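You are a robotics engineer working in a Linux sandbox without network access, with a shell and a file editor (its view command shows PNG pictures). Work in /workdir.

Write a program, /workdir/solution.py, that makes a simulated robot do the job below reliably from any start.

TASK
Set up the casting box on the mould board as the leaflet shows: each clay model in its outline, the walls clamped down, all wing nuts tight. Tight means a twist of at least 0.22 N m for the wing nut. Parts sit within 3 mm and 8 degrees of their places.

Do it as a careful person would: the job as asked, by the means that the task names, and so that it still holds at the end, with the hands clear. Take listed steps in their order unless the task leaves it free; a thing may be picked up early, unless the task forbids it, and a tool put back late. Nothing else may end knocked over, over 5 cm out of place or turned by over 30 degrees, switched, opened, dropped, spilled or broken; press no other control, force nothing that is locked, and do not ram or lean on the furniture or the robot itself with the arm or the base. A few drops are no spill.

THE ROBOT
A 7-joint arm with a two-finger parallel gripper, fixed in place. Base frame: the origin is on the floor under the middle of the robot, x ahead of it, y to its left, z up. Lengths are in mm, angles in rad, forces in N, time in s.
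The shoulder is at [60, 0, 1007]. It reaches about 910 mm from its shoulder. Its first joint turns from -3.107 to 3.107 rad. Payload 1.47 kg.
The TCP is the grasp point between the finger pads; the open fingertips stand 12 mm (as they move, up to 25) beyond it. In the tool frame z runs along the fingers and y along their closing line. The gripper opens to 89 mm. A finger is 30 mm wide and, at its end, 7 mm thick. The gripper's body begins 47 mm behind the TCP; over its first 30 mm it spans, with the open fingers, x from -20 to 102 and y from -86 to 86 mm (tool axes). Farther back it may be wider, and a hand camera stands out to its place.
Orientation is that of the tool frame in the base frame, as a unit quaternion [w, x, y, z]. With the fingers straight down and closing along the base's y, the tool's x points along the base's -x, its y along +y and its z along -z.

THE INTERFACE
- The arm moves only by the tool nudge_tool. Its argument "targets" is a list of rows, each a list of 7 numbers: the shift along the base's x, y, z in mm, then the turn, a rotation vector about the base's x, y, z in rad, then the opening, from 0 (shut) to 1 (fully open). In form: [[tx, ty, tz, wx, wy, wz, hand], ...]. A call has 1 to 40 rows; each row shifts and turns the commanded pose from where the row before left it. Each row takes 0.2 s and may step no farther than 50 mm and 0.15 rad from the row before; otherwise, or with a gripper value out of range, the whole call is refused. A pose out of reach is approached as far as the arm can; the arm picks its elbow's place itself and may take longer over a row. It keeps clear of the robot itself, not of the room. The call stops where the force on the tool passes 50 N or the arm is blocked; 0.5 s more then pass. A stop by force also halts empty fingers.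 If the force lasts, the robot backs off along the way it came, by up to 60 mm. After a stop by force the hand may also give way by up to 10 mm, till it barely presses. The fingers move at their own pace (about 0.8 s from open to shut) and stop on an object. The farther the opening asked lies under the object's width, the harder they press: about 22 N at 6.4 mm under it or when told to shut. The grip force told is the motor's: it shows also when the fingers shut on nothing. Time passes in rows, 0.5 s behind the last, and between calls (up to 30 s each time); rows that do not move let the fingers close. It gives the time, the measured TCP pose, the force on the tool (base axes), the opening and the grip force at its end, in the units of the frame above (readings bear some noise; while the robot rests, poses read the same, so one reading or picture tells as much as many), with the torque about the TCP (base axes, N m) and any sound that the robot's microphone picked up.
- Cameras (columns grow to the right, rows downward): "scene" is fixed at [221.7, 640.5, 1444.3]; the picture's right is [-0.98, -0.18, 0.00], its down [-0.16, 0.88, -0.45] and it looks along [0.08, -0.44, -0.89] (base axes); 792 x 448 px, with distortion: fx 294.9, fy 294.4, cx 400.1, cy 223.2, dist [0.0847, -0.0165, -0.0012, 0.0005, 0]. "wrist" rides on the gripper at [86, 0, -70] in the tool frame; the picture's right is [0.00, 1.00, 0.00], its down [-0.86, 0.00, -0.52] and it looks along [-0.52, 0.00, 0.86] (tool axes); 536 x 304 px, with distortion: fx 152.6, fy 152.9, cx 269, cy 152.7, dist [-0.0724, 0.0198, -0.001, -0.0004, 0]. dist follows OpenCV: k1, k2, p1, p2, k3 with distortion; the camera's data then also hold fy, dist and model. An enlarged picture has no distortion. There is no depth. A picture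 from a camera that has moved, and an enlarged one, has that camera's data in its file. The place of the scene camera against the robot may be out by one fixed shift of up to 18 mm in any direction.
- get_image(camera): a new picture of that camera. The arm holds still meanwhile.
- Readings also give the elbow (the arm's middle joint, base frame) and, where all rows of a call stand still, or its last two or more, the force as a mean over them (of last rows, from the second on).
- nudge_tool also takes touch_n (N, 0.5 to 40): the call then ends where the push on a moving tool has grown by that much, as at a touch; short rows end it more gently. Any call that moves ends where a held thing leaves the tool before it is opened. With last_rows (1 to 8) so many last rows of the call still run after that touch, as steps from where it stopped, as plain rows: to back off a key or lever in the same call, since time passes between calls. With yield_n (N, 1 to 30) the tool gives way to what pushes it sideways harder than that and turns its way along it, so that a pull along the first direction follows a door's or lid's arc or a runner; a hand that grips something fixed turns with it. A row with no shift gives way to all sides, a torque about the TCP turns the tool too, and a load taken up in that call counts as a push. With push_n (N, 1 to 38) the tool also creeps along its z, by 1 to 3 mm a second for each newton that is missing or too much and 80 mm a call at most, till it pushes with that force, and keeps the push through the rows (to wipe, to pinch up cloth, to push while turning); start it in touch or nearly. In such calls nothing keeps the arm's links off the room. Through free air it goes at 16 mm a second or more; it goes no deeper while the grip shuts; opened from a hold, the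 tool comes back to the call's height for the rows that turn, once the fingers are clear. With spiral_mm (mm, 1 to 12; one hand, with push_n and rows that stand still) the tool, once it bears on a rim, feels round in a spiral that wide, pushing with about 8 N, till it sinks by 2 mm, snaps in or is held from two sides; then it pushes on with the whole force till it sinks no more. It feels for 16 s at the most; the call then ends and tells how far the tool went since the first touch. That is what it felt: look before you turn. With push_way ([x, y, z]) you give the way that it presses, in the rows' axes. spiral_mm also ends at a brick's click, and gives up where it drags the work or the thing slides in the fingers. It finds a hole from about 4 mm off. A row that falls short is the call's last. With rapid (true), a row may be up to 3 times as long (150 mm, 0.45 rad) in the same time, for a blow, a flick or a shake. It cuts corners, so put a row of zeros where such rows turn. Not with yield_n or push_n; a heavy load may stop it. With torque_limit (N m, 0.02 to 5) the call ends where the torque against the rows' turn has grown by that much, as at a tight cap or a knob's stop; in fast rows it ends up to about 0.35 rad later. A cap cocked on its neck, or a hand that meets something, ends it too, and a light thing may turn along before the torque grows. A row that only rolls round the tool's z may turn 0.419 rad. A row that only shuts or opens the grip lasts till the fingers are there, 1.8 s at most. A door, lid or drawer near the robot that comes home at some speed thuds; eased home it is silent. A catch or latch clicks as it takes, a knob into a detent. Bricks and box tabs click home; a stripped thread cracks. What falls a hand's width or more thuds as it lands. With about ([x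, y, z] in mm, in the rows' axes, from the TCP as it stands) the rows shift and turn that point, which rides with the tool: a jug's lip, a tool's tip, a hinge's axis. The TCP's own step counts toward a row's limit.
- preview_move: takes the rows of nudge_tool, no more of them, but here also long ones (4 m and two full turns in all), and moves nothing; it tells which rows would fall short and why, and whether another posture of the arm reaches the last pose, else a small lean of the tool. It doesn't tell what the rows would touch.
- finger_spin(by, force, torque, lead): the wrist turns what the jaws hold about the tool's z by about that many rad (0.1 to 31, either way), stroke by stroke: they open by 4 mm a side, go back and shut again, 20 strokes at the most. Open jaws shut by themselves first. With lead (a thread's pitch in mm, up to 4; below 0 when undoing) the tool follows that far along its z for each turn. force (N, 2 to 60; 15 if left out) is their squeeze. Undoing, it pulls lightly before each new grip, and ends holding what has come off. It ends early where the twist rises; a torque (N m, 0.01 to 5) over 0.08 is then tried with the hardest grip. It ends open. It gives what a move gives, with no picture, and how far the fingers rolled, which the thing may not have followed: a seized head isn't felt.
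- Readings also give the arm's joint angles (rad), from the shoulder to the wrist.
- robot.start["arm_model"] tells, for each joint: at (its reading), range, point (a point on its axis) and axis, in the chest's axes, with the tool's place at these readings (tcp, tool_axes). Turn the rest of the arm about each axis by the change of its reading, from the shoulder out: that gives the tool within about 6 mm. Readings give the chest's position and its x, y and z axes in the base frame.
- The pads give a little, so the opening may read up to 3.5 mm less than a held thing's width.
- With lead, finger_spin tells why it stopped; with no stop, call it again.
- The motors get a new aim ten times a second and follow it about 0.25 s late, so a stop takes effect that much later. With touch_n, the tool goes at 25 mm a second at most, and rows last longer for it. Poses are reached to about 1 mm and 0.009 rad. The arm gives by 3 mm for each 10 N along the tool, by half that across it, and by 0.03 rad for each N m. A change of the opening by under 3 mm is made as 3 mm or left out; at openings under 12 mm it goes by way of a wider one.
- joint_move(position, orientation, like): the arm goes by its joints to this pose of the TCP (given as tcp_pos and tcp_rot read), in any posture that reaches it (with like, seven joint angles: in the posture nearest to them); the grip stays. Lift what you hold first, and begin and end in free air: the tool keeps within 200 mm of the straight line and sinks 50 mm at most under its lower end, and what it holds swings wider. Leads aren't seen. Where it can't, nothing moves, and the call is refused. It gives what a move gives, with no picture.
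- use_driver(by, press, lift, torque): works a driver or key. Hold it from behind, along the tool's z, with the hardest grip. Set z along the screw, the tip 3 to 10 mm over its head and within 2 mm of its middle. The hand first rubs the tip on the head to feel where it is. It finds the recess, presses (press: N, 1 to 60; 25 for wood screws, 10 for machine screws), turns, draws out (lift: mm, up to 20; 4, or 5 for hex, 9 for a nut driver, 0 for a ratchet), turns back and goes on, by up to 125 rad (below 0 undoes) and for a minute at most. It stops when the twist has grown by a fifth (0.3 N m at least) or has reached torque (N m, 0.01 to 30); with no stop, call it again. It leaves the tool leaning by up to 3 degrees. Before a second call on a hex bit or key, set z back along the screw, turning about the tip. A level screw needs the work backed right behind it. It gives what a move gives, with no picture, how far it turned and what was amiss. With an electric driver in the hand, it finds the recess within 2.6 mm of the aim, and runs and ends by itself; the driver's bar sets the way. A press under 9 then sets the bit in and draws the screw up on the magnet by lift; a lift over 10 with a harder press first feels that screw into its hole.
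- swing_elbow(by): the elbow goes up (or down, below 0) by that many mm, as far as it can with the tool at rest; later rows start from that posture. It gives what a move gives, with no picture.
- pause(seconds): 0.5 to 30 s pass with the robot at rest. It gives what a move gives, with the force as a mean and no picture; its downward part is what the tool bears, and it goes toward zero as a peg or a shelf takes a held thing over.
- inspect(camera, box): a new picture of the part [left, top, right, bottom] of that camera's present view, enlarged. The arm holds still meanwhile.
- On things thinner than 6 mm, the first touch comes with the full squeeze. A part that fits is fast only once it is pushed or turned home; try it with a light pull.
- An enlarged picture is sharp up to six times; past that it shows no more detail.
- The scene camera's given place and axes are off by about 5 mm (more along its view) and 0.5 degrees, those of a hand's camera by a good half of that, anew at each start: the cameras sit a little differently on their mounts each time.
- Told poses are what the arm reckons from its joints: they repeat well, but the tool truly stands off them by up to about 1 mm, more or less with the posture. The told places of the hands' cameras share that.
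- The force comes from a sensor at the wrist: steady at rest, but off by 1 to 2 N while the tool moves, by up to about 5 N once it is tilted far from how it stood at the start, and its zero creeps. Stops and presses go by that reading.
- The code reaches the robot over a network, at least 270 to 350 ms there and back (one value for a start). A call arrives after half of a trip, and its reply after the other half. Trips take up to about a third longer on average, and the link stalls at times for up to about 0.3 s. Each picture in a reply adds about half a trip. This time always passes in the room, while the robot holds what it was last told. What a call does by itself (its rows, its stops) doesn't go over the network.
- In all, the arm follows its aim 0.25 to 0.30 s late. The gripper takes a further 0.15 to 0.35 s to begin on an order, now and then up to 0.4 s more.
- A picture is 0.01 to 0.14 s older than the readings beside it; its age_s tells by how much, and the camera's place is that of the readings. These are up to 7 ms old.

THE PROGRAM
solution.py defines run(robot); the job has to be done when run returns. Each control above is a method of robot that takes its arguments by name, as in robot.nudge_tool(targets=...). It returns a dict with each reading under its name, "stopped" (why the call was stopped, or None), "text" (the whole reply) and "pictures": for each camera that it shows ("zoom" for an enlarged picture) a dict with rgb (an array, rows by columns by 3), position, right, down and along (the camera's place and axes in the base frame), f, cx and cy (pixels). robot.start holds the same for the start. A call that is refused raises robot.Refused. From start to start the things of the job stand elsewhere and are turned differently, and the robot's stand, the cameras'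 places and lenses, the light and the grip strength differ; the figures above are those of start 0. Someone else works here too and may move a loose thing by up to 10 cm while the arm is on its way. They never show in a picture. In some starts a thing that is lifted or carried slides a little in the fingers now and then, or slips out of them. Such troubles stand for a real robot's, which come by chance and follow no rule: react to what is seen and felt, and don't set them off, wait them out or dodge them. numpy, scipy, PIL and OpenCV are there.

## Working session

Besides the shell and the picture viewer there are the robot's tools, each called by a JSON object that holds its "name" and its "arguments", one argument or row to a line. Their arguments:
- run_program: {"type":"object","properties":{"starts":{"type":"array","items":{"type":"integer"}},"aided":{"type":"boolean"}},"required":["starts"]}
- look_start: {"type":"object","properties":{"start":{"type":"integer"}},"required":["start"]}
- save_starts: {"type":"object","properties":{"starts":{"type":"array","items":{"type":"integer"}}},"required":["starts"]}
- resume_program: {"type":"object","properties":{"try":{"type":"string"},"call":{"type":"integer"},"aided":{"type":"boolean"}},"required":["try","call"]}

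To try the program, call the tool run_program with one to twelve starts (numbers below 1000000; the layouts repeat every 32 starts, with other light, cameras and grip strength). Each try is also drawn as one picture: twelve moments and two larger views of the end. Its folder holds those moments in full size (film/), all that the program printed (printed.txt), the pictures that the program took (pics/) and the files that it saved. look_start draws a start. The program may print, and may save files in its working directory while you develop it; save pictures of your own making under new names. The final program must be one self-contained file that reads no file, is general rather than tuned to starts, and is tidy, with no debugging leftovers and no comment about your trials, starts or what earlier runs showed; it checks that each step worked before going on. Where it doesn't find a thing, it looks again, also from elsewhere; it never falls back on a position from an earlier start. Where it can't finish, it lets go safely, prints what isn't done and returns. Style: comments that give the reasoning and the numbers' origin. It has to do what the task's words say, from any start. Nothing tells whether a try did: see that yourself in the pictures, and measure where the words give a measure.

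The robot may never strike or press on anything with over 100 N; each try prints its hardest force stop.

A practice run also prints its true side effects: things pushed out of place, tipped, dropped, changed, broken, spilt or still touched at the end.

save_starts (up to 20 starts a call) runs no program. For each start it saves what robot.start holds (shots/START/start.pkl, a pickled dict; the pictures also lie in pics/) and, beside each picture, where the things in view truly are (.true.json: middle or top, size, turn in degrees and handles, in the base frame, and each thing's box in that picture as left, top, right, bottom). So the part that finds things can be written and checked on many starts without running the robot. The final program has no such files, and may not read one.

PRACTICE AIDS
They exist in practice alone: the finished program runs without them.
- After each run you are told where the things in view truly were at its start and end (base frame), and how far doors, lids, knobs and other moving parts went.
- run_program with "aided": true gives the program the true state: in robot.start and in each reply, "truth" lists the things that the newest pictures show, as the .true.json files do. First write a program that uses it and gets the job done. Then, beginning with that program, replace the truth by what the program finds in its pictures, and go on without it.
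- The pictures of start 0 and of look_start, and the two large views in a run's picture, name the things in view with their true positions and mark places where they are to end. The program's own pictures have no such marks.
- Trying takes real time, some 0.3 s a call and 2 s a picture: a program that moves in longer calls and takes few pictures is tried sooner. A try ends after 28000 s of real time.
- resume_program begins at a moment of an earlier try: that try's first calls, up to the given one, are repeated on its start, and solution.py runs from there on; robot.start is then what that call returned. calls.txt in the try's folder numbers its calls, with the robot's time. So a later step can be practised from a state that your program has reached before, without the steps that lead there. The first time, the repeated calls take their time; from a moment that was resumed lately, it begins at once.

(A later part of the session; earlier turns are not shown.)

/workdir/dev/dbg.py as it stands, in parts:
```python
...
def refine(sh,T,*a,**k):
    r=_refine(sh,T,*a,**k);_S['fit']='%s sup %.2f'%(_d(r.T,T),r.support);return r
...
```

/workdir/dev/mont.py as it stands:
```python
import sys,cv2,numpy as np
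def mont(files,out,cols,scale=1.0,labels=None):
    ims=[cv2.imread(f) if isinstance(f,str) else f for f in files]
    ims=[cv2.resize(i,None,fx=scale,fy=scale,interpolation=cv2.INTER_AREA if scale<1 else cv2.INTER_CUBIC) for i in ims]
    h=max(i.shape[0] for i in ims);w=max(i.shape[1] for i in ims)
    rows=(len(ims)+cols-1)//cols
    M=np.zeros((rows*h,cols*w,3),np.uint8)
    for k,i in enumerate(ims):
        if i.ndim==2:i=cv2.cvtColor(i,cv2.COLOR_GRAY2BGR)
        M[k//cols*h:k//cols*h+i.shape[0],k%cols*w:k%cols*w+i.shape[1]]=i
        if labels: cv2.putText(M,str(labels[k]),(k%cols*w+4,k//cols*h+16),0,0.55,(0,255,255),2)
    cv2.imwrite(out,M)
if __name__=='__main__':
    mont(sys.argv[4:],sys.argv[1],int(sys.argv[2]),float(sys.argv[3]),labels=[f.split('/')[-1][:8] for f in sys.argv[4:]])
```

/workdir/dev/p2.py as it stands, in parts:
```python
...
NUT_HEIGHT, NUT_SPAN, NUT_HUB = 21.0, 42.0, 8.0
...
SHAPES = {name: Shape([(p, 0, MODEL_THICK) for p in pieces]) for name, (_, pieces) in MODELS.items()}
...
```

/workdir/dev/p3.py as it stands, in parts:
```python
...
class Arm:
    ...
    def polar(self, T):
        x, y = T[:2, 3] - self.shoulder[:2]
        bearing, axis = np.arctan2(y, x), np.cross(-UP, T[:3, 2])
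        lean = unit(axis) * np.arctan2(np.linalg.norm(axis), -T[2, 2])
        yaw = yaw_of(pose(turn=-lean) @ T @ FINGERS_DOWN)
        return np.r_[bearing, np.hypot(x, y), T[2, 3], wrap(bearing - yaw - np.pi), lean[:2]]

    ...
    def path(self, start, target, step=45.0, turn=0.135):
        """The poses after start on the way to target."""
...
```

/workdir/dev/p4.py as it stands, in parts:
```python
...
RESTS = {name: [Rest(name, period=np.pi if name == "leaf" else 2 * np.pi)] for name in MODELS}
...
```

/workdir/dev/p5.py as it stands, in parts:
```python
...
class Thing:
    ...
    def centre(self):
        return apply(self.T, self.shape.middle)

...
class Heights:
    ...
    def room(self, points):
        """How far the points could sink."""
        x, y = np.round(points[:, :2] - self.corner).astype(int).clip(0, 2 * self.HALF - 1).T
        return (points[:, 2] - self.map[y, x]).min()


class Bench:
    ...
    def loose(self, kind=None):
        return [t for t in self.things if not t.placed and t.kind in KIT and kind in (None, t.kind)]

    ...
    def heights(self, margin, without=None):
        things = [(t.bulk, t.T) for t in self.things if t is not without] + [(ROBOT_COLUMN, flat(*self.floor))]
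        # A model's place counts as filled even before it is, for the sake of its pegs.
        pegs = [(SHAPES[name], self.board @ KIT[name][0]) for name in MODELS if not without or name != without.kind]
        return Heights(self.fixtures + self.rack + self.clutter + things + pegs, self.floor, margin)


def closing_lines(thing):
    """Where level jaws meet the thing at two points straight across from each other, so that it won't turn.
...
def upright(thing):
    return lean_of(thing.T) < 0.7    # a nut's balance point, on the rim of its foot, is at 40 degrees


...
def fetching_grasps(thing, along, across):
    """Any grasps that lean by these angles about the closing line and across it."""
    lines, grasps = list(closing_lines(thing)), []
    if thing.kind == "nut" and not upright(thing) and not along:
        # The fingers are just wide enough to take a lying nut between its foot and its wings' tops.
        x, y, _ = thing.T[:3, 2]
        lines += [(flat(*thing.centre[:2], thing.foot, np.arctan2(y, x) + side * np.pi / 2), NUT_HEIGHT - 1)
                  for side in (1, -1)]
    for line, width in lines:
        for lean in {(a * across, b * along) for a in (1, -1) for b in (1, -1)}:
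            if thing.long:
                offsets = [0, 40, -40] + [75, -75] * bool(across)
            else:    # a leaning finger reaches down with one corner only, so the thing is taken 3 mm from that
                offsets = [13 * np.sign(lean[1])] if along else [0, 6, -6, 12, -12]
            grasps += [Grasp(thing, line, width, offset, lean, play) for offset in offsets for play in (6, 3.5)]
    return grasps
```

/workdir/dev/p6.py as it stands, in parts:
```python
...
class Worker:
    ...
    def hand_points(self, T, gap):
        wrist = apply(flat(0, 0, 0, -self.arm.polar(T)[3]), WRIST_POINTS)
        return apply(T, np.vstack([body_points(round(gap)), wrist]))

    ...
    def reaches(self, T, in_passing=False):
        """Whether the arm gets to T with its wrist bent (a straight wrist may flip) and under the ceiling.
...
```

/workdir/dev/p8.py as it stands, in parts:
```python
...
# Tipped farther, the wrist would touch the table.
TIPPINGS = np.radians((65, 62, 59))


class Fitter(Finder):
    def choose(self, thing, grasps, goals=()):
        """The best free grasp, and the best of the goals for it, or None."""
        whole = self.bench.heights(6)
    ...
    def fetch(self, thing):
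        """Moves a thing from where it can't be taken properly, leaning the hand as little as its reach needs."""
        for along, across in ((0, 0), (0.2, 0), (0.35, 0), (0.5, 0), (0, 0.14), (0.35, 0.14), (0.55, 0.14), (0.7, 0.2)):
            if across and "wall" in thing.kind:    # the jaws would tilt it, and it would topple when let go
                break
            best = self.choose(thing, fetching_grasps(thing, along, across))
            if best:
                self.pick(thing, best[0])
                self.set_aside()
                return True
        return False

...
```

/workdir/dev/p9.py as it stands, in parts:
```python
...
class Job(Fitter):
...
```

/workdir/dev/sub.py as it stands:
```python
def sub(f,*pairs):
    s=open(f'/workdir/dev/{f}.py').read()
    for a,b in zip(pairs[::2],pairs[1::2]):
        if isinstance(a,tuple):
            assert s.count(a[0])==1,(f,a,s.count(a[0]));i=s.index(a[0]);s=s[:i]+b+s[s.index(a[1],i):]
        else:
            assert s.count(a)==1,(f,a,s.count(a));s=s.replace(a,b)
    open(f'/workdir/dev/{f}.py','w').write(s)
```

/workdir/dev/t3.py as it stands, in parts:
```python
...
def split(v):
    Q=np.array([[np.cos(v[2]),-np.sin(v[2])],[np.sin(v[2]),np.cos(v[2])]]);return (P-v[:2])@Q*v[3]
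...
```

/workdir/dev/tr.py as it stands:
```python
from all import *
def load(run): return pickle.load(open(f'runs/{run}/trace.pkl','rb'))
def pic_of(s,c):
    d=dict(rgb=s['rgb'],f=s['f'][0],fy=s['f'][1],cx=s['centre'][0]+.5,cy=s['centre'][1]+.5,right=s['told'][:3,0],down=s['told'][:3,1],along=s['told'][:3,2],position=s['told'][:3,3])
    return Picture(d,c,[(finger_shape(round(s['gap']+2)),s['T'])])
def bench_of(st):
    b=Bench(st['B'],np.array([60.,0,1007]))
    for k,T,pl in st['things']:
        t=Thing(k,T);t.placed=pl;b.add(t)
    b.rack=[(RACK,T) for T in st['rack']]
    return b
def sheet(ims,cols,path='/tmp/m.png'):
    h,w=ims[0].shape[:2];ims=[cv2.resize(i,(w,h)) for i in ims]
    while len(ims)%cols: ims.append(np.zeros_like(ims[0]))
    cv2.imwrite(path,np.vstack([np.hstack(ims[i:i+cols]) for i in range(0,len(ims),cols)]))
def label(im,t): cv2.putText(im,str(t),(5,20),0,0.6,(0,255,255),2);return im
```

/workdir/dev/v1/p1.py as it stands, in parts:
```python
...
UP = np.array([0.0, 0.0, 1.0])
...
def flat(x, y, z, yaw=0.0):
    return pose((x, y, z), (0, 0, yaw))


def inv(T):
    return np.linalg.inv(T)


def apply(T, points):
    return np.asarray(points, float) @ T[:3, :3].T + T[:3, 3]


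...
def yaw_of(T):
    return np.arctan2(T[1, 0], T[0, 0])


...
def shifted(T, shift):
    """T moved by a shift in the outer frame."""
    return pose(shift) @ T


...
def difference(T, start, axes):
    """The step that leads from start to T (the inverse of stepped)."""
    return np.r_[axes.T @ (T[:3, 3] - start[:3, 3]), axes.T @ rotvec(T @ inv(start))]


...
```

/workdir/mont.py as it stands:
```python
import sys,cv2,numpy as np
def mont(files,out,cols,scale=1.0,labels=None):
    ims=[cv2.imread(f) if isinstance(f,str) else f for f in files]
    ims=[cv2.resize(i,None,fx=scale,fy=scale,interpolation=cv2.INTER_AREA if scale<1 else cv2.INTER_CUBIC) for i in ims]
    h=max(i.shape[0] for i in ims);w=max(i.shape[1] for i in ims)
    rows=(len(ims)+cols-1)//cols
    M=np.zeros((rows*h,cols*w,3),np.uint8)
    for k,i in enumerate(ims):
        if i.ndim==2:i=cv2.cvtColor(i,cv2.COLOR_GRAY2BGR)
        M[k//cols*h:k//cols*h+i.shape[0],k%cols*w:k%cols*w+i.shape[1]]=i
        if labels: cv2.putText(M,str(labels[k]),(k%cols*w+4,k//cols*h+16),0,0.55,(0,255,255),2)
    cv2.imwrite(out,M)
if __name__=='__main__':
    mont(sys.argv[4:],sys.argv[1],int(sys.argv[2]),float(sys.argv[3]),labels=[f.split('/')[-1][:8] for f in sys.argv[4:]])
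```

```bash
cd /workdir && cat > dev/t_seat.py <<'E'
import sys,glob,re
for f in sorted(glob.glob(f'runs/{sys.argv[1]}*/log.txt')):
    cur=None
    for l in open(f):
        w=l.split()
        if len(w)<3: continue
        if w[2]=='pick': cur=[f.split('/')[1][4:],w[0],' '.join(w[3:5]).replace(' w','')];
        elif cur and w[2]=='hold': cur.append(l[l.index('['):].strip())
        elif cur and w[2]=='lower': cur.append('%.1f'%(float(w[3])-4))
        elif cur and w[2] in('seated','FAILED','aside','stood'):
            if w[2] in('seated','FAILED') and re.search(sys.argv[2],cur[2]): print(*cur,l[l.index(w[2]):].strip().split(' F ')[0])
            cur=None
E
python3 dev/t_seat.py 022 'nut' | cut -c1-220; python3 dev/t_seat.py 022 'washer|bar' | cut -c1-200
```

```text
start2 630 nut FAILED the nut slipped out of the fingers
start2 656 nut [-0.2 -0.1 -0.5 -0.1  0.7  0.1] sup 0.97 0.8 seated [ 0.5 -0.1  0.8  0.1 -0.4  0.1]
start2 741 nut [ 0.7 -0.2 -0.2 -0.2  0.8  0. ] sup 0.95 1.0 0.9 seated [ 0.6  0.3  0.9 -0.  -0.4  0. ]
start2 833 nut [ 1.5  0.1 -0.4  0.1  0.4 -0.2] sup 0.97 5.3 1.3 seated [ 0.7 -0.   1.3 -0.2 -0.   0. ]
start2 894 nut [ 0.7  0.1 -0.6 -0.1  0.7 -0.2] sup 0.94 0.2 seated [ 0.2 -0.   0.2 -0.2 -0.1 -0.1]
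start4 314 nut [ 0.8  0.1 -0.4 -0.6  0.7  0.3] sup 0.96 0.2 seated [ 0.1  0.3  0.2 -0.  -0.3 -0.1]
start4 359 nut FAILED the nut has turned in the fingers
start4 393 nut [ 1.  -0.  -0.1  0.   0.8  0.2] sup 0.94 0.2 seated [ 0.6  0.3  0.2  0.2 -0.2  0.1]
start4 455 nut [ 0.9 -0.2 -0.  -0.   0.3 -0.1] sup 0.92 0.4 seated [ 0.4  0.4  0.4 -0.2 -0.1  0.3]
start4 504 nut [ 0.2  0.3 -0.4 -0.4  0.8  3.2] sup 0.94 0.2 seated [ 0.   0.3  0.2  0.2  0.2 -0.3]
start5 575 nut [-0.3 -0.3  0.1 -0.1  0.9 -0. ] sup 0.93 -0.2 seated [-0.3  0.2 -0.2 -0.1 -0.2 -0.3]
start5 621 nut FAILED the nut slipped out of the fingers
start5 679 nut [ 0.3  0.   0.2 -0.1  0.7 -0.3] sup 0.90 0.2 seated [ 0.3 -0.4  0.2 -0.2 -0.1  0.1]
start5 744 nut [ 2.5 -0.3 -2.5  0.2  1.7  0.1] sup 0.95 13.3 13.3 13.2 13.2 13.3 13.3 13.1 2.9 5.8 2.6 4.9 2.7 2.6 2.6 [ 0.8 -0.4  0.   0.   1.  -1.9] sup 0.93 13.3 13.3 13.1 13.1 13.2 13.2 12.9 12.9 12.9 12.9 13.0 13.0 
start5 850 nut [ 1.3 -0.5 -0.6 -0.1  0.3 -0.5] sup 0.91 8.2 1.7 seated [ 0.7  0.4  1.7 -0.   0.2 -0.2]
start6 438 nut [ 1.1  1.2 -0.1  0.2  0.7 -0.3] sup 0.93 9.6 9.8 9.5 0.2 seated [-0.1 -0.5  0.2  0.1 -0.2 -0. ]
start6 505 nut [ 1.1  0.6 -0.4  0.3  0.3 -0.4] sup 0.96 0.2 seated [-0.  -0.5  0.2 -0.1 -0.2  0.2]
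start6 559 nut [ 1.3  0.6 -0.4  0.   0.7 -0.7] sup 0.86 0.8 seated [ 0.2  0.   0.8 -0.1 -0.  -0.1]
start6 620 nut [ 0.9  0.6 -0.3 -0.   0.5  0.2] sup 0.90 0.0 seated [ 0.3 -0.1 -0.  -0.1 -0.2 -0.1]
start7 306 nut FAILED the nut slipped out of the fingers
start7 317 nut [ 0.3  0.2 -0.4 -0.3  0.4 -0. ] sup 0.98 0.6 seated [-0.1 -0.1  0.6  0.3 -0.2  0.1]
start7 378 nut [ 0.8  0.5 -0.4 -0.3  0.7 -0.2] sup 0.96 0.8 seated [ 0.2 -0.5  0.8 -0.1 -0.   0. ]
start7 437 nut [ 0.2  0.  -0.3  0.3  0.9 -0.1] sup 0.95 0.5 seated [ 0.4  0.1  0.5 -0.2 -0.1 -0.1]
start7 508 nut [ 0.8  0.1 -0.4  0.3  0.7  0.3] sup 0.97 0.4 seated [ 0.1 -0.3  0.4 -0.1 -0.2 -0.2]
start2 502 bar [ 0.  -0.2 -0.1 -0.  -0.1 -0. ] sup 0.73 0.3 seated [ 0.2 -0.7  0.3 -0.1  0.1  0.1]
start2 546 bar [ 0.1 -0.3 -0.8 -0.  -0.1  0. ] sup 0.75 0.8 seated [ 0.1 -0.6  0.8 -0.1  0.1  0. ]
start2 560 washer [ 0.2 -0.4  0.2  0.1  0.3 -1.5] sup 0.93 0.0 seated [-0.1 -0.4 -0.   0.3  0.1 -0.2]
start2 575 washer [ 0.2 -0.   0.4 -0.1  0.6  0.8] sup 0.98 0.1 seated [-0.1  0.5  0.1  0.  -0.2 -0.1]
start2 589 washer [-0.6  0.   0.   0.2  0.3  0. ] sup 0.96 1.6 -0.2 seated [ 0.3 -0.1 -0.2 -0.   0.1  0.1]
start2 604 washer [ 0.7 -0.1 -0.  -0.  -0.2 -0.5] sup 1.00 0.2 seated [ 0.3 -0.2  0.2  0.   0.1 -0. ]
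start4 203 bar [ 0.8  0.1 -0.1  0.   0.2 -0.1] sup 0.96 0.3 seated [ 0.6 -0.3  0.2 -0.2 -0.1  0.1]
start4 218 bar [ 0.7 -0.1 -0.4 -0.  -0.5  0. ] sup 0.91 0.8 seated [ 0.5 -0.6  0.8  0.1  0.1  0.1]
start4 232 washer [ 0.1 -0.   0.5  0.2  0.7 -1.9] sup 0.95 -0.1 seated [ 0.3  0.3 -0.1 -0.  -0.2  0.1]
start4 246 washer [ 0.   0.3  0.6  0.   0.4 -0.6] sup 0.96 -0.5 seated [ 0.1  0.2 -0.5 -0.1  0.1 -0. ]
start4 260 washer [-0.4  0.   0.4 -0.1  0.6 -1.5] sup 0.97 0.0 seated [ 0.  -0.  -0.   0.1  0.2  0.2]
start4 275 washer [-0.3 -0.4  0.3 -0.2  0.4 -0.5] sup 0.99 0.0 seated [ 0.6  0.  -0.   0.1 -0.1 -0. ]
start5 473 bar [-1.2 -0.4  0.5 -0.  -0.   0. ] sup 0.91 0.3 seated [ 0.8  0.1  0.3 -0.1  0.   0.2]
start5 487 bar [-0.2 -0.4  0.1 -0.  -0.1 -0.1] sup 0.82 0.0 seated [ 0.7 -0.   0.1  0.1  0.2 -0.1]
start5 501 washer [-0.6 -0.3  0.6  0.1  0.7 -2.3] sup 0.94 1.9 1.7 seated [ 0.  -0.   1.7 -0.1  0.1 -0.1]
start5 517 washer [ 0.5 -0.1  0.6 -0.1  0.7 -3.8] sup 0.94 0.0 seated [ 0.6 -0.   0.  -0.   0.3  0.4]
start5 531 washer [-0.3 -0.5  0.3 -0.   0.4 -0.1] sup 0.91 1.7 -0.4 seated [ 0.  -0.5 -0.4 -0.1 -0.1  0.2]
start5 547 washer [0.6 0.  0.5 0.  0.5 2.5] sup 0.90 -0.1 seated [-0.3  0.  -0.1  0.1 -0.2 -0.3]
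start6 293 bar [ 0.2  0.2 -0.4  0.  -0.9  0. ] sup 0.61 1.0 1.0 seated [-0.8  0.   1.1  0.1 -0.2 -0.1]
start6 319 bar [-0.2  0.4  0.   0.   0.3  0.2] sup 0.59 -0.1 seated [-0.5 -0.2 -0.1 -0.1 -0.2  0.2]
start6 333 washer [-0.3  1.1  0.6  0.   0.5  0.1] sup 0.96 0.2 seated [ 0.3 -0.5  0.2 -0.  -0.1 -0.2]
start6 347 washer [-1.   0.6  0.5  0.   0.9  1.1] sup 0.97 24.8 24.9 25.7 25.7 1.2 -0.4 seated [-0.1 -0.3 -0.4 -0.2 -0.4 -0.1]
start6 370 washer [-0.4  0.5  0.6  0.1 -0.1  0.2] sup 0.97 2.5 0.3 seated [ 0.  -0.3  0.3 -0.1  0.1 -0.1]
start6 386 washer [-0.6  0.8  0.5  0.   0.6  0.2] sup 0.97 -0.3 seated [ 0.3  0.2 -0.3  0.   0.1 -0.2]
start7 198 bar [ 0.9 -0.  -0.1 -0.   0.4 -0.1] sup 0.74 0.7 seated [ 0.2 -0.5  0.7 -0.1  0.1  0. ]
start7 212 bar [-0.2 -0.1  0.3 -0.   0.6  0. ] sup 0.76 13.6 -0.4 seated [ 0.3  0.1 -0.5  0.1 -0.2 -0.1]
start7 227 washer [-0.9  0.2  0.3  0.2  0.5 -1.1] sup 0.97 -0.1 seated [-0.1 -0.1 -0.1 -0.1  0.1  0.2]
start7 241 washer [-0.1  0.3  0.3  0.   0.5  0.6] sup 0.95 -0.4 seated [ 0.3  0.2 -0.4 -0.  -0.1  0.2]
start7 256 washer [-0.3  0.5  0.1 -0.1  0.5 -0.1] sup 0.96 -0.1 seated [ 0.2  0.1 -0.1 -0.1 -0.1  0.3]
start7 281 washer [-0.1 -0.1  0.3 -0.1  0.6  0. ] sup 0.99 -0.1 seated [ 0.1  0.1 -0.1 -0.1 -0.   0.2]
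```

```bash
cd /workdir && python3 dev/t_seat.py 022 'owl|bear|pig|paw|heart|leaf' | cut -c1-200; for s in 2 4 5 6 7; do grep "== tight" runs/022_start$s/log.txt | cut -c1-330; echo; done
```

```text
start2 40 owl [-0.  -0.   0.6  0.2  0.3 -0.1] sup 0.96 0.0 seated [-0.3  0.5 -0.   0.2  0.3 -0.1]
start2 54 bear [-0.3 -0.2  0.5  0.2  0.1  0.5] sup 0.94 -0.2 seated [-0.2  0.6 -0.2  0.4 -0.1 -0.1]
start2 68 pig [ 1.3 -0.8  0.5  0.   0.5  9.8] sup 0.95 -0.5 seated [-0.2  0.5 -0.5  0.3  0.1 -0.1]
start2 82 paw [ 0.7 -0.3  0.9  0.1  0.4  0.1] sup 0.93 0.1 seated [ 0.4  0.5  0.1 -0.1 -0.2  0.2]
start2 107 heart [-1.3  0.2  0.1  0.3  0.2  0.4] sup 0.99 0.0 seated [-0.2  0.2 -0.   0.   0.   0. ]
start2 121 leaf [ 0.1 -0.2  0.1  0.   0.2 -0.1] sup 0.93 0.2 seated [-0.3 -0.3  0.2 -0.2 -0.   0. ]
start3 36 owl [-0.2  0.1  0.5  0.   0.2  0.3] sup 0.94 -0.6 seated [ 0.5  0.1 -0.5  0.3  0.1 -0.1]
start3 50 bear [-0.5 -0.3  0.5  0.  -0.4  0.2] sup 0.92 -0.7 seated [ 0.1  0.2 -0.7 -0.1 -0.2  0.1]
start3 75 pig [-0.1 -0.3  1.   0.1  0.  -0.1] sup 0.91 -0.9 seated [-0.1 -0.2 -0.8 -0.2 -0.1 -0.2]
start3 89 paw [ 0.7  0.3  0.7  0.1  0.2 -0.1] sup 0.91 4.5 -0.2 seated [ 0.3  0.7 -0.2  0.2 -0.2  0.1]
start3 104 heart [-0.1 -0.2  0.8 -0.   0.1 -0.1] sup 0.93 -1.0 seated [-0.4  0.5 -1.   0.2  0.   0.2]
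start3 130 leaf [-0.2  0.4  0.3  0.1  0.3  5.3] sup 0.97 -0.8 seated [ 0.1 -0.3 -0.8 -0.2 -0.1  0. ]
start4 40 owl [ 0.2  0.3  0.3  0.   0.4 -0.2] sup 0.98 -0.5 seated [-0.  -0.2 -0.5  0.3  0.1 -0. ]
start4 54 bear [-0.9  0.   0.2 -0.2 -0.3 -0.1] sup 0.91 -0.6 seated [ 0.   0.4 -0.6  0.2  0.1 -0.3]
start4 68 pig [ 0.7  0.6  1.2 -0.1  0.3 -0.2] sup 0.93 -0.3 seated [-0.6  0.3 -0.3  0.2  0.2  0.1]
start4 82 paw [-0.  -0.2  0.2 -0.3 -0.  -0.1] sup 0.91 -0.1 seated [-0.1  0.4 -0.1 -0.2  0.1 -0.1]
start4 96 heart [-0.1 -0.1  0.8  0.1 -0.2  0.5] sup 0.93 -0.2 seated [-0.2  0.2 -0.1  0.1  0.   0. ]
start4 122 leaf [-0.2  0.3  0.2 -0.   0.5  0.1] sup 0.95 0.0 seated [-0.4 -0.2 -0.  -0.  -0.1 -0.1]
start5 41 owl [-0.2 -0.2  0.2  0.   0.5  0. ] sup 0.96 -0.4 seated [-0.4 -0.3 -0.4  0.1 -0.  -0. ]
start5 55 bear [-0.2 -0.1  1.4  0.2  0.   0.3] sup 0.94 -0.6 seated [-0.2  0.5 -0.6  0.2  0.2 -0. ]
start5 70 pig [-0.7  0.6  0.4  0.  -0.4 -0.1] sup 0.90 4.2 -0.7 seated [ 0.6  0.  -0.7  0.3 -0.3  0.1]
start5 85 paw [-0.9 -0.2  0.1 -0.3  0.4 -0.5] sup 0.90 0.4 seated [ 0.2  0.4  0.4 -0.  -0.1  0.2]
start5 99 heart [-0.7 -0.   0.8 -0.5  0.3 -0.2] sup 0.97 -0.2 seated [-0.2  0.4 -0.2  0.3  0.1  0.1]
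start5 114 leaf [ 1.2 -0.3  0.7 -0.2  0.5  5.5] sup 0.91 -0.2 seated [ 0.5 -0.5 -0.2 -0.1  0.1  0.1]
start6 41 owl [ 0.   0.8  0.2  0.2  0.2 -0.7] sup 0.96 0.1 seated [ 0.2  0.3  0.1  0.1 -0.   0.1]
start6 65 bear [-1.3  0.8  0.5 -0.5 -0.3 -2.3] sup 0.95 0.2 seated [ 0.2 -0.2  0.2  0.3  0.  -0.3]
start6 79 pig [-0.1 -0.5  0.7  0.   0.  -0.2] sup 0.96 5.0 -0.4 seated [-0.3 -0.2 -0.4 -0.1 -0.1  0.3]
start6 94 paw [-0.1  0.1  0.5  0.4 -0.2 -4.8] sup 0.96 0.2 seated [-0.   0.   0.2  0.2 -0.2  0. ]
start6 108 heart [-6.1  0.4  3.  -0.5 -6.9  1.1] sup 0.86 3.5 3.4 5.5 5.5 3.8 -1.2 seated [-0.1 -1.  -1.2 -0.  -0.   0.2]
start6 131 leaf [-0.4  0.5  0.4 -0.   0.5  0.2] sup 0.91 -0.1 seated [ 0.1 -0.3 -0.1 -0.   0.1 -0. ]
start7 40 owl [ 0.4  0.   0.6  0.1  0.4 -0.1] sup 0.96 0.1 seated [ 0.4 -0.1  0.1  0.3  0.  -0.1]
start7 54 bear [0.1 0.  0.2 0.1 0.  0.3] sup 0.95 -0.5 seated [-0.2 -0.3 -0.5 -0.1  0.2  0. ]
start7 68 pig [-1.   0.9  0.5 -0.  -0.  -0.8] sup 0.95 -0.2 seated [ 0.2  0.4 -0.2 -0.1 -0.1 -0.1]
start7 82 paw [ 1.2 -0.   0.5 -0.1  0.4 -0.3] sup 0.93 0.0 seated [ 0.4  0.3 -0.   0.   0.  -0. ]
start7 96 heart [ 0.5  0.4  0.3  0.2 -0.1 -0.2] sup 0.99 0.0 seated [-0.1  0.2  0.   0.1  0.3 -0.2]
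start7 110 leaf [0.8 0.5 0.2 0.  0.4 1. ] sup 0.90 0.2 seated [-0.2 -0.6  0.2 -0.1  0.3 -0.2]
 960 2274 == tight (0.15, 1.8) z 0.89 twists ~ | 0.07 0.11 0.10 0.10 0.10 0.12 0.11 0.11 0.11 0.12 0.13 0.12 0.14 0.13 0.12 0.12 0.15 ~
 988 2338 == tight (0.4,) z -0.37 twists ~ | 0.10 0.12 0.15 0.14 0.17 0.23 0.20 0.24 0.26 0.23 0.39 0.25 0.28 0.31 0.39 0.37 0.44
1005 2377 == tight (0.4,) z 0.23 twists | 0.12 0.15 0.15 0.15 0.22 0.24 0.22 0.30 0.40
1031 2440 == tight (0.15, 1.8) z 0.19 twists ~ | 0.05 0.09 0.11 0.08 0.09 0.09 0.11 0.11 0.10 0.13 0.13 0.13 0.14 0.14 0.15 ~
1055 2496 == tight (0.4,) z 0.61 twists ~ | 0.14 0.17 0.12 0.22 0.21 0.21 0.26 0.34 0.37 0.39 0.30 0.28 0.32 0.48
1119 2607 == tight (0.4,) z 0.12 twists | 0.13 0.09 0.13 0.15 0.13 0.12 0.08 0.19 0.17 0.12 0.14 0.19 0.19 0.19 0.18 0.15 0.19 0.25 0.24 0.20 0.15 0.20 0.25 0.12 0.14 0.14 0.26 0.17 0.29 0.26 0.19 0.26 0.33 0.29 0.24 0.25 0.28 0.31 0.28 0.31 0.34 0.33 0.34 0.39 0.36 0.39 0.38 0.34 0.36 0.37 0.36 0.40 0.35 0.37 0.38 0.44
1129 2633 == tight (0.4,) z -0.15 twists | 0.13 0.46
1139 2654 == tight (0.4,) z 0.35 twists | 0.29 0.54
1150 2678 == tight (0.4,) z 0.31 twists | 0.19 0.29 0.45
1165 2707 == tight (0.4,) z 0.13 twists | 0.17 0.19 0.38 0.32 0.33 0.41 0.44

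 574 1554 == tight (0.15, 1.8) z 0.16 twists ~ | 0.13 0.11 0.14 0.15 0.16 0.16 0.14 0.16 0.17 0.15 0.17 0.16 0.18 0.17 0.16 0.18 0.17 0.18 0.18 0.18 0.19 ~
 599 1610 == tight (0.4,) z -0.20 twists ~ | 0.17 0.18 0.18 0.19 0.24 0.27 0.30 0.31 0.31 0.39 0.36 0.35 0.38 0.43 0.49
 669 1729 == tight (0.4,) z -0.15 twists | 0.12 0.12 0.13 0.13 0.11 0.17 0.15 0.16 0.12 0.14 0.11 0.10 0.17 0.15 0.21 0.11 0.15 0.14 0.21 0.13 0.15 0.18 0.21 0.30 0.18 0.20 0.23 0.30 0.31 0.30 0.31 0.26 0.26 0.32 0.31 0.35 0.33 0.34 0.32 0.29 0.33 0.25 0.33 0.31 0.33 0.23 0.24 0.32 0.39 0.26 0.35 0.35 0.39 0.25 0.35 0.30 0.42 0.
 696 1782 == tight (0.15, 1.8) z 0.09 twists | 0.10 0.14 0.13 0.13 0.16 0.13 0.17 0.14 0.17 0.13 0.15 0.15 0.18 0.16 0.18 0.18 0.18 0.20 ~
 721 1844 == tight (0.4,) z 0.67 twists ~ | 0.12 0.18 0.18 0.22 0.24 0.25 0.28 0.28 0.40 0.41 0.38 0.41 0.35 0.47
 781 1948 == tight (0.4,) z -0.53 twists | 0.15 0.15 0.18 0.19 0.15 0.15 0.18 0.18 0.22 0.17 0.21 0.13 0.24 0.15 0.24 0.25 0.25 0.19 0.16 0.14 0.16 0.19 0.21 0.15 0.15 0.25 0.25 0.34 0.35 0.34 0.36 0.26 0.33 0.36 0.25 0.27 0.38 0.36 0.33 0.25 0.32 0.29 0.41 0.27 0.42 0.43 0.29 0.35 0.35 0.33 0.32 0.46
 792 1975 == tight (0.4,) z 0.35 twists | 0.21 0.28 0.53
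 803 1998 == tight (0.4,) z 0.00 twists | 0.18 0.28 0.57
 816 2024 == tight (0.4,) z -0.52 twists | 0.19 0.36 0.36 0.37 0.49
 830 2051 == tight (0.4,) z -0.87 twists | 0.20 0.23 0.31 0.33 0.36 0.44


 679 1702 == tight (0.15, 1.8) z -0.29 twists | 0.08 0.11 0.12 0.14 0.13 0.15 0.14 0.13 0.14 0.14 0.12 0.19 ~
 704 1761 == tight (0.4,) z -1.07 twists ~ | 0.16 0.14 0.23 0.23 0.20 0.29 0.24 0.20 0.35 0.35 0.26 0.29 0.39 0.47
 731 1815 == tight (0.4,) z 0.03 twists | 0.12 0.09 0.13 0.08 0.15 0.15 0.16 0.10 0.20 0.19 0.26 0.32 0.27 0.39 0.32 0.32 0.42 0.37 0.46
 772 1920 == tight (0.15, 1.8) z -0.68 twists ~ ~ ~ | 0.09 0.11 0.12 0.11 0.13 0.12 0.13 0.13 0.14 0.13 0.15 0.14 0.13 0.15 0.14 0.14 0.14 0.14 0.15 0.15 0.15 0.15 0.16 ~
 800 1990 == tight (0.4,) z 0.31 twists ~ ~ | 0.15 0.19 0.17 0.20 0.21 0.25 0.29 0.28 0.23 0.29 0.42 0.23 0.42 0.46
 822 2035 == tight (0.4,) z 0.10 twists | 0.17 0.18 0.18 0.19 0.21 0.20 0.29 0.28 0.33 0.37 0.37 0.36 0.35 0.49
 833 2063 == tight (0.4,) z -0.78 twists | 0.21 0.25 0.58
 844 2091 == tight (0.4,) z -0.98 twists | 0.21 0.20 0.62
 856 2119 == tight (0.4,) z -0.57 twists | 0.16 0.22 0.34 0.45
 868 2144 == tight (0.4,) z 0.37 twists | 0.15 0.20 0.23 0.50

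 582 1578 == tight (0.15, 1.8) z 0.31 twists | 0.07 0.07 0.08 0.05 0.04 | 0.12 0.10 0.12 0.10 0.12 0.11 0.09 0.12 0.10 0.11 0.12 0.11 0.14 0.13 0.14 0.10 0.15 ~
 626 1674 == tight (0.4,) z 0.31 twists ~ | 0.13 0.12 0.06 | 0.18 0.15 0.12 0.17 0.15 0.18 0.11 0.20 0.13 0.18 0.21 0.17 0.23 0.26 0.24 0.15 0.14 0.18 0.16 0.27 0.31 0.14 0.30 0.29 0.21 0.28 0.34 0.27 0.43
 638 1703 == tight (0.4,) z 0.17 twists | 0.17 0.16 0.36 0.43
 655 1761 == tight (0.15, 1.8) z 1.18 twists ~ | 0.03 | 0.19 ~
 673 1796 == tight (0.4,) z 0.44 twists | 0.04 | 0.14 0.20 0.28 0.27 0.15 0.20 0.29 0.43
 693 1841 == tight (0.4,) z 0.42 twists | 0.14 0.06 0.04 | 0.12 0.14 0.13 0.23 0.25 0.30 0.29 0.40
 703 1864 == tight (0.4,) z 0.86 twists | 0.21 0.49
 719 1894 == tight (0.4,) z -0.05 twists | 0.08 0.08 0.04 | 0.19 0.13 0.24 0.45
 735 1926 == tight (0.4,) z 0.86 twists | 0.15 0.19 0.33 0.14 0.23 0.40 0.41 0.56
 749 1956 == tight (0.4,) z -0.13 twists | 0.01 | 0.16 0.16 0.32 0.42
```

```bash
cd /workdir && cat dev/all.py | head -30; cat > dev/t_h.py <<'E'
from tr import *
import glob
# held nuts: firm fit against slid fits
for run in sorted(glob.glob('runs/022*/trace.pkl')):
    tr=pickle.load(open(run,'rb'));c=tr['states']['survey']['c']
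    for s in tr['shots']:
        if s['kind']!='nut': continue
        p=pic_of(s,c);tool=s['T'];axes=tool[:3,:3];sh=SHAPES['nut'];E=tool@s['hold']
        out=[]
        for z in (-3,-2,-1,0,1,2,3):
            best=None
            for x in (-1,0,1,2):
                G=shifted(E,axes@np.array([x-z,0,z]))
                f=refine(sh,G,[p],(2.5,1,0.02,0.02,0.02,0.1),axes)
                if best is None or f.support>best.support: best=f
            out.append('%.2f/%.1f'%(best.support,difference(best.T,E,axes)[0]))
        f=refine(sh,E,[p],(2.5,1,0.7,0.02,0.02,0.1),axes)
        print(run[9:15],s['call'],*out,'firm %.2f'%f.support,difference(f.T,E,axes)[:3].round(1))
E
python3 dev/t_h.py
```

```text
import pickle,sys,json,glob,time,os
_here=os.path.dirname(os.path.abspath(__file__))
for _f in sorted(glob.glob(_here+'/p[0-9].py')): exec(compile(open(_f).read(),_f,'exec'))
from mont import mont
np.set_printoptions(precision=2,suppress=True,linewidth=200)
def draw(pic,items,screens=(),k=2,crop=None):
    im=cv2.resize(pic.rgb[...,::-1],None,fx=k,fy=k,interpolation=cv2.INTER_CUBIC)
    for sh,T in items:
        s=sh.edges_seen(T,pic,screens)
        for u in (pic.project(apply(T,sh.point[s]))+.5)*k-.5: cv2.circle(im,(int(round(u[0])),int(round(u[1]))),1 if k>1 else 0,(0,255,0),-1)
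    if crop: im=im[:,crop[0]*k:crop[1]*k]
    return im
def truth(n):
    out={}
    for f in glob.glob('shots/%d/pics/*.true.json'%n):
        for t in json.load(open(f))['things']: out[(t['name'],tuple(t['centre']))]=t
    return list(out.values())
start2 658 0.98/2.2 0.98/1.2 0.96/0.3 0.97/-0.7 0.94/-1.7 0.91/-2.7 0.86/-3.8 firm 0.97 [-0.2 -0.1 -0.5]
start2 743 0.97/3.4 0.97/2.4 0.95/1.5 0.96/0.5 0.97/-0.5 0.95/-1.5 0.91/-2.5 firm 0.95 [ 0.7 -0.2 -0.2]
start2 835 0.97/3.9 0.97/3.0 0.98/2.0 0.97/1.2 0.98/0.3 0.95/-0.7 0.87/-1.8 firm 0.97 [ 1.5  0.1 -0.4]
start2 896 0.95/2.8 0.94/1.9 0.94/1.1 0.94/0.1 0.91/-0.8 0.87/-1.9 0.82/-3.1 firm 0.94 [ 0.7  0.1 -0.6]
start4 316 0.97/3.3 0.95/2.3 0.95/1.4 0.95/0.4 0.95/-0.7 0.90/-1.8 0.84/-2.9 firm 0.96 [ 0.8  0.1 -0.4]
start4 395 0.96/3.8 0.95/2.8 0.95/1.9 0.94/0.9 0.93/-0.1 0.93/-1.2 0.86/-2.1 firm 0.94 [ 1.  -0.  -0.1]
start4 457 0.93/3.8 0.95/2.8 0.94/1.8 0.93/0.9 0.94/-0.1 0.94/-1.2 0.89/-2.3 firm 0.92 [ 0.9 -0.2 -0. ]
start4 506 0.95/2.8 0.95/1.7 0.96/0.7 0.95/-0.2 0.94/-1.3 0.93/-2.4 0.88/-3.6 firm 0.94 [ 0.2  0.3 -0.4]
start5 577 0.88/2.7 0.93/1.7 0.94/0.8 0.93/-0.1 0.94/-1.2 0.92/-2.2 0.88/-3.3 firm 0.93 [-0.3 -0.3  0.1]
start5 681 0.89/3.7 0.92/2.6 0.92/1.6 0.92/0.5 0.91/-0.5 0.93/-1.6 0.89/-2.7 firm 0.90 [0.3 0.  0.2]
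start5 746 0.95/2.9 0.94/1.8 0.93/0.8 0.89/-0.1 0.86/-1.2 0.83/-2.4 0.77/-3.6 firm 0.89 [ 0.5 -0.3 -0.7]
start5 777 0.82/4.0 0.88/2.9 0.91/1.9 0.92/0.9 0.89/-0.3 0.89/-1.2 0.87/-2.1 firm 0.93 [ 0.8 -0.4  0. ]
start5 808 0.85/2.7 0.88/1.8 0.92/0.8 0.94/-0.3 0.89/-1.4 0.87/-2.2 0.85/-3.5 firm 0.94 [-0.2  0.3 -0.1]
start5 852 0.95/3.9 0.95/2.8 0.93/1.7 0.90/0.8 0.82/-0.1 0.82/-1.0 0.75/-2.1 firm 0.91 [ 1.3 -0.5 -0.6]
start6 440 0.92/3.6 0.94/2.8 0.93/1.9 0.93/1.0 0.92/-0.0 0.92/-1.1 0.87/-2.0 firm 0.93 [ 1.1  1.2 -0.1]
start6 507 0.92/3.5 0.96/2.6 0.96/1.7 0.97/0.8 0.95/-0.1 0.92/-1.2 0.84/-2.3 firm 0.96 [ 1.1  0.6 -0.4]
start6 561 0.90/3.5 0.90/2.6 0.88/1.8 0.88/1.0 0.85/0.0 0.79/-1.0 0.71/-2.1 firm 0.86 [ 1.3  0.6 -0.4]
start6 622 0.91/3.2 0.91/2.3 0.91/1.5 0.89/0.6 0.82/-0.3 0.78/-1.4 0.70/-2.5 firm 0.90 [ 0.9  0.6 -0.3]
start7 319 0.96/2.6 0.99/1.7 0.99/0.8 0.97/-0.1 0.98/-1.1 0.95/-2.0 0.90/-3.1 firm 0.98 [ 0.3  0.2 -0.4]
start7 380 0.98/3.2 0.98/2.3 0.97/1.4 0.96/0.3 0.96/-0.7 0.91/-1.8 0.90/-2.8 firm 0.96 [ 0.8  0.5 -0.4]
start7 439 0.95/2.8 0.95/1.7 0.95/0.8 0.96/-0.1 0.94/-1.2 0.93/-2.2 0.92/-3.3 firm 0.95 [ 0.2  0.  -0.3]
start7 510 0.98/3.3 0.98/2.3 0.97/1.4 0.96/0.4 0.94/-0.6 0.94/-1.6 0.88/-2.7 firm 0.97 [ 0.8  0.1 -0.4]
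```

```bash
cd /workdir && cat > dev/t_n.py <<'E'
from tr import *
tr=load('022_start5');ks=sorted(k for k in tr['states'] if k!='survey');st=tr['states'][ks[-1]];print(ks[-3:])
class R: pass
r=R();r.start=pickle.load(open('shots/5/start.pkl','rb'));r.Refused=KeyError
j=Job(r);j.bench=bench_of(st);j.correction=st['c']
nut=j.bench.loose('nut')[0];print((inv(st['B'])@nut.T).round(2))
whole=j.bench.heights(6);maps=[j.bench.heights(m,nut) for m in (7,4,2,1)]
for g in fetching_grasps(nut,0,0):
    F=apply(g.T,g.fingers);rooms=[round(float(h.room(F)),1) for h in maps]
    if rooms[-1]>0: print('w %.1f gap %.1f cost %.1f'%(g.width,g.gap,g.cost),rooms,'body %.1f'%whole.room(j.hand_points(g.T,g.gap)),j.reaches(g.T),j.reaches(shifted(g.T,UP*50)),j.arm.polar(g.T)[3].round(2),g.hold[:3,3].round(1))
print([(round(np.degrees(yaw_of(inv(st['B'])@l))),round(w,1)) for l,w in closing_lines(nut)])
ims=[label(s['rgb'][...,::-1].copy(),s['call']) for s in tr['shots'] if s['call'] in (631,891)]
tr=load('022_start2')
ims+=[label(s['rgb'][...,::-1].copy(),s['call']) for s in tr['shots'] if s['call'] in (700,702,782,788,790,792,794,802,813,874)]
sheet(ims,3)
E
python3 dev/t_n.py
```

```text
[737, 858, 889]
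[[   0.37    0.1     0.92  103.54]
 [   0.89    0.23   -0.39 -152.09]
 [  -0.25    0.97   -0.     -9.89]
 [   0.      0.      0.      1.  ]]
w 20.0 gap 27.0 cost 2.4 [-75.1, -57.1, -11.1, 0.7] body -33.1 False False 2.9 [-6.  10.5 17.6]
w 20.0 gap 32.0 cost 2.3 [-16.8, 0.7, 0.7, 0.7] body -3.3 False False 2.9 [-12.   10.5  17.6]
w 20.0 gap 27.0 cost 2.9 [0.7, 0.7, 0.7, 0.7] body -3.3 False False 2.9 [-12.   10.5  17.6]
w 20.0 gap 27.0 cost 2.4 [-75.1, -57.1, -11.1, 0.7] body -33.1 True True -0.24 [  6.  -10.5  17.6]
w 20.0 gap 32.0 cost 2.3 [-16.8, 0.7, 0.7, 0.7] body -3.3 True True -0.24 [ 12.  -10.5  17.6]
w 20.0 gap 27.0 cost 2.9 [0.7, 0.7, 0.7, 0.7] body -3.3 True True -0.24 [ 12.  -10.5  17.6]
[(137, np.float64(42.4)), (142, np.float64(42.6)), (147, np.float64(42.5)), (152, np.float64(42.1)), (157, np.float64(41.4)), (162, np.float64(42.1)), (167, np.float64(42.5)), (172, np.float64(42.6)), (177, np.float64(42.4)), (-43, np.float64(42.4)), (-38, np.float64(42.6)), (-33, np.float64(42.5)), (-28, np.float64(42.1)), (-23, np.float64(41.4)), (-18, np.float64(42.1)), (-13, np.float64(42.5)), (-8, np.float64(42.6)), (-3, np.float64(42.4))]
```

View /tmp/m.png

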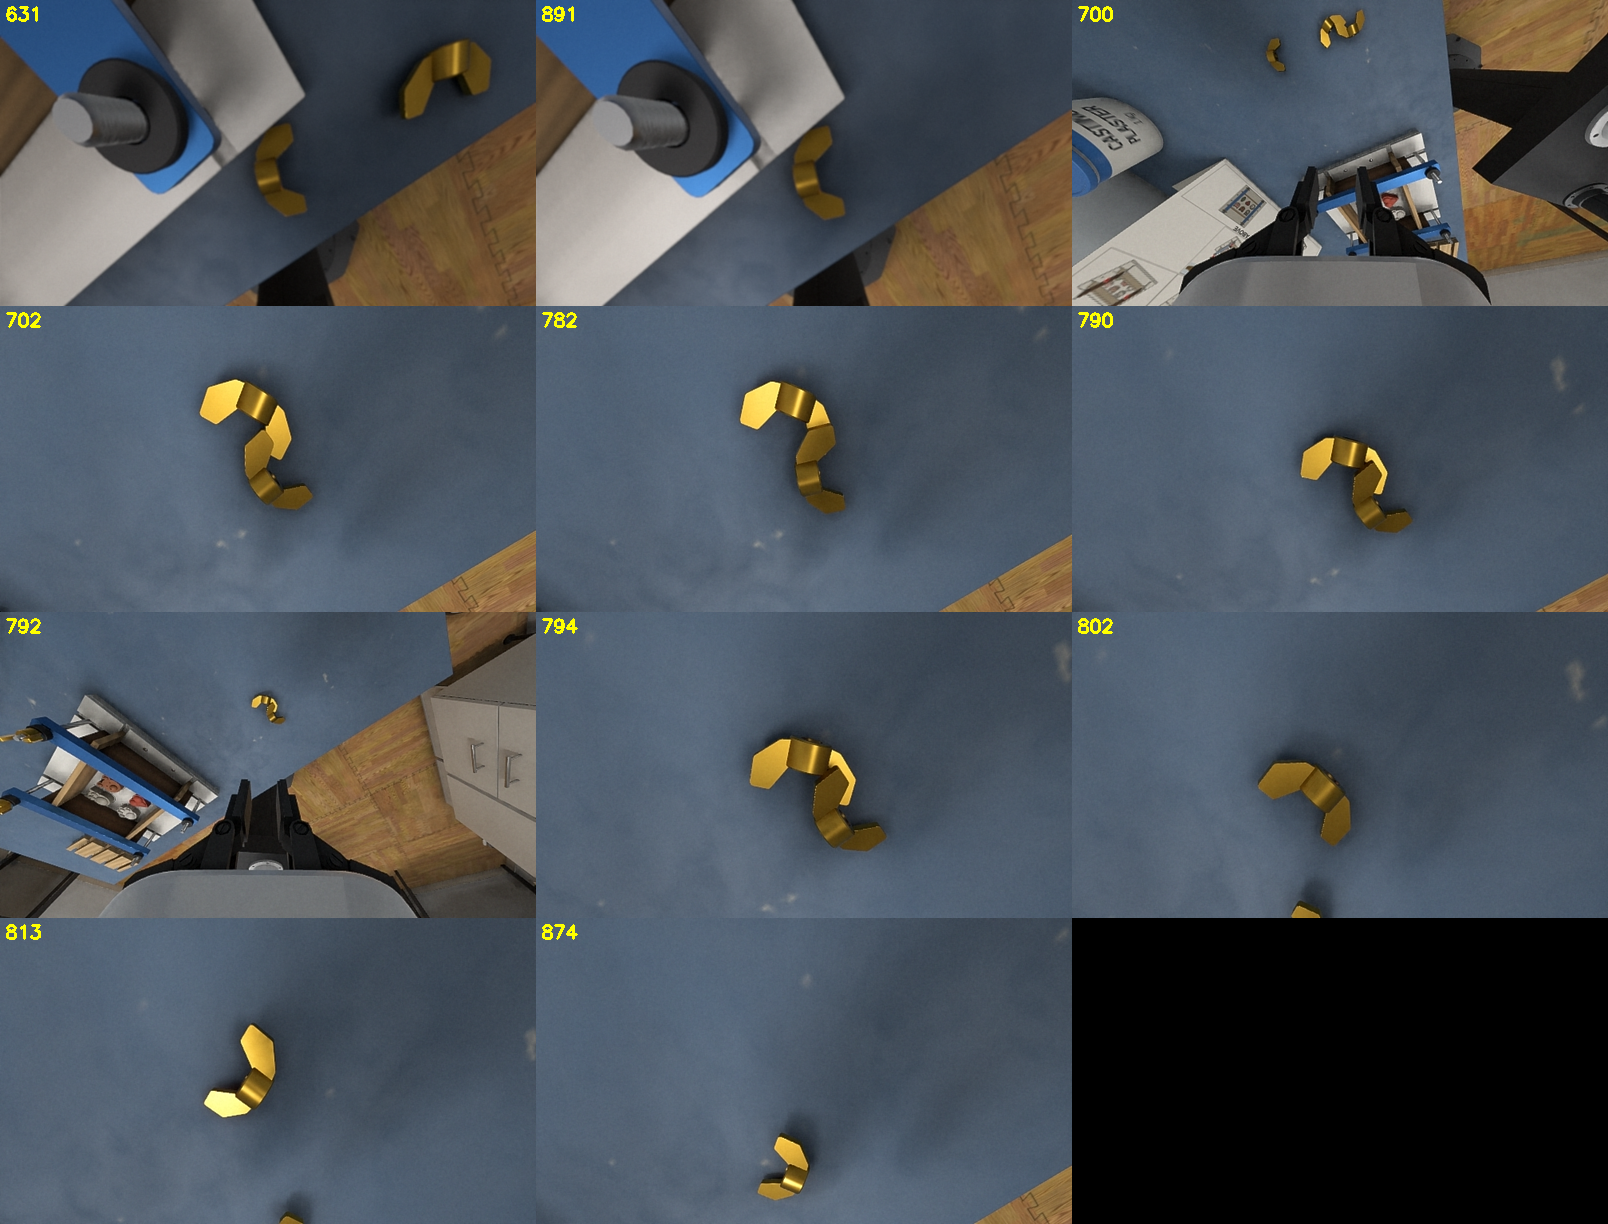

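```bash
cd /workdir && python3 - <<'E'
import sys; sys.path.insert(0,'dev')
from sub import sub
sub('p5','''    if thing.kind == "nut" and not upright(thing) and not along:
        # The fingers are just wide enough to take a lying nut between its foot and its wings' tops.
        x, y, _ = thing.T[:3, 2]
        lines += [(flat(*thing.centre[:2], thing.foot, np.arctan2(y, x) + side * np.pi / 2), NUT_HEIGHT - 1)
                  for side in (1, -1)]
''','''    if thing.kind == "nut" and not upright(thing):
        # Along its axis a lying nut is 21 mm wide, or 16 where the jaws meet only one wing and turn it.
        x, y, _ = thing.T[:3, 2]
        lines += [(flat(*thing.centre[:2], thing.foot, np.arctan2(y, x) + side * np.pi / 2), 18.5) for side in (1, -1)]
''')
E
cat > dev/t_n.py <<'E'
from tr import *
tr=load('022_start5');ks=sorted(k for k in tr['states'] if k!='survey');st=tr['states'][ks[-1]];print(ks[-3:])
class R: pass
r=R();r.start=pickle.load(open('shots/5/start.pkl','rb'));r.Refused=KeyError
j=Job(r);j.bench=bench_of(st);j.correction=st['c']
nut=j.bench.loose('nut')[0]
for al,ac in ((0, 0), (0.2, 0), (0.35, 0), (0.5, 0), (0, 0.14), (0.35, 0.14), (0.55, 0.14), (0.7, 0.2)):
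    b=j.choose(nut,fetching_grasps(nut,al,ac));print(al,ac,b and (b[0].width,b[0].gap,b[0].hold[:3,3].round(1),j.arm.polar(b[0].T).round(2)))
# random nuts round the finished box
rng=np.random.default_rng(0);B=st['B'];bad=0
for i in range(60):
    side=rng.integers(4);t=rng.uniform(-150,150);yaw=rng.uniform(0,6.28);gap=rng.uniform(1,12)
    T=flat(0,0,-18,yaw)@RESTS['nut'][rng.integers(2)].T;v=apply(T,SHAPES['nut'].vertices)
    x,y={0:(142+gap-v[:,0].min(),t),1:(-142-gap-v[:,0].max(),t),2:(t,137+gap-v[:,1].min()),3:(t,-137-gap-v[:,1].max())}[side]
    nut.T=B@shifted(T,(x,y,0))
    for k,(al,ac) in enumerate(((0, 0), (0.2, 0), (0.35, 0), (0.5, 0), (0, 0.14), (0.35, 0.14), (0.55, 0.14), (0.7, 0.2))):
        b=j.choose(nut,fetching_grasps(nut,al,ac))
        if b: break
    if b: print(k,end=' ',flush=True)
    else: print('\nBAD',side,round(t),round(np.degrees(yaw)),'gap %.1f'%gap)
E
time python3 dev/t_n.py
```

```text
[737, 858, 889]
0 0 None
0.2 0 None
0.35 0 None
0.5 0 None
0 0.14 None
0.35 0.14 None
0.55 0.14 None
0.7 0.2 None
0 0 
BAD 2 131 294 gap 1.0
0 0 0 0 0 0 4 4 0 4 
BAD 3 -132 121 gap 2.7
0 0 0 0 0 0 0 0 0 0 0 0 0 
BAD 2 70 221 gap 1.3
0 
BAD 3 -130 303 gap 1.7
0 
BAD 3 -77 320 gap 3.5
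0 0 0 0 0 0 0 4 0 0 0 0 0 0 0 0 0 0 
BAD 3 -94 242 gap 3.1
0 
BAD 2 73 64 gap 5.3
0 0 0 0 0 
BAD 2 87 33 gap 7.4
0 
real	0m11.144s
user	0m11.138s
sys	0m0.168s
```

```bash
cd /workdir && python3 - <<'E'
import sys; sys.path.insert(0,'dev')
from sub import sub
sub('p5','''            else:    # a leaning finger reaches down with one corner only, so the thing is taken 3 mm from that
                offsets = [13 * np.sign(lean[1])] if along else [0, 6, -6, 12, -12]
''','''            else:    # a finger that leans far reaches down with one corner only: the thing is taken 3 mm from that
                offsets = [13 * np.sign(lean[1])] if along > 0.15 else [0, 6, -6, 12, -12]
''')
sub('p8','''        for along, across in ((0, 0), (0.2, 0), (0.35, 0), (0.5, 0), (0, 0.14), (0.35, 0.14), (0.55, 0.14), (0.7, 0.2)):
''','''        for along, across in LEANS:
''','''TIPPINGS = np.radians((65, 62, 59))
''','''TIPPINGS = np.radians((65, 62, 59))
# Leans of the hand about its closing line and across it, the safest first. Across, one finger stands
# higher than the other: by 5 to 8 mm for the last ones, which is all that the low parts allow.
LEANS = ((0, 0), (0.2, 0), (0.35, 0), (0.5, 0), (0.14, 0), (0, 0.14), (0.14, 0.14), (0.35, 0.14), (0.55, 0.14),
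         (0.7, 0.2))
''')
s=open('dev/t_n.py').read().replace("((0, 0), (0.2, 0), (0.35, 0), (0.5, 0), (0, 0.14), (0.35, 0.14), (0.55, 0.14), (0.7, 0.2))","LEANS").replace('range(60)','range(150)')
open('dev/t_n.py','w').write(s)
E
time python3 dev/t_n.py
```

```text
[737, 858, 889]
0 0 None
0.2 0 None
0.35 0 None
0.5 0 None
0.14 0 None
0 0.14 None
0.14 0.14 None
0.35 0.14 None
0.55 0.14 None
0.7 0.2 None
0 0 6 0 0 0 0 0 0 4 4 0 4 4 0 0 0 0 0 0 0 0 0 0 0 0 0 6 0 4 0 
BAD 3 -77 320 gap 3.5
0 0 0 0 0 0 0 4 0 0 0 0 0 0 0 0 0 0 
BAD 3 -94 242 gap 3.1
0 
BAD 2 73 64 gap 5.3
0 0 0 0 0 
BAD 2 87 33 gap 7.4
0 4 1 0 
BAD 2 84 175 gap 5.6
0 0 0 0 0 0 0 0 4 0 0 0 5 0 0 0 0 0 0 0 0 0 
BAD 2 -128 89 gap 7.3
0 0 0 0 0 0 0 0 0 0 4 0 0 0 0 0 0 0 0 0 0 0 5 0 0 0 0 0 0 0 0 4 0 0 0 0 0 0 
BAD 2 113 339 gap 3.9
0 4 0 5 0 
BAD 2 79 221 gap 4.6
0 0 0 0 0 5 0 0 
BAD 3 119 61 gap 2.6
0 0 0 0 0 0 0 0 0 
real	0m25.671s
user	0m25.131s
sys	0m0.708s
```

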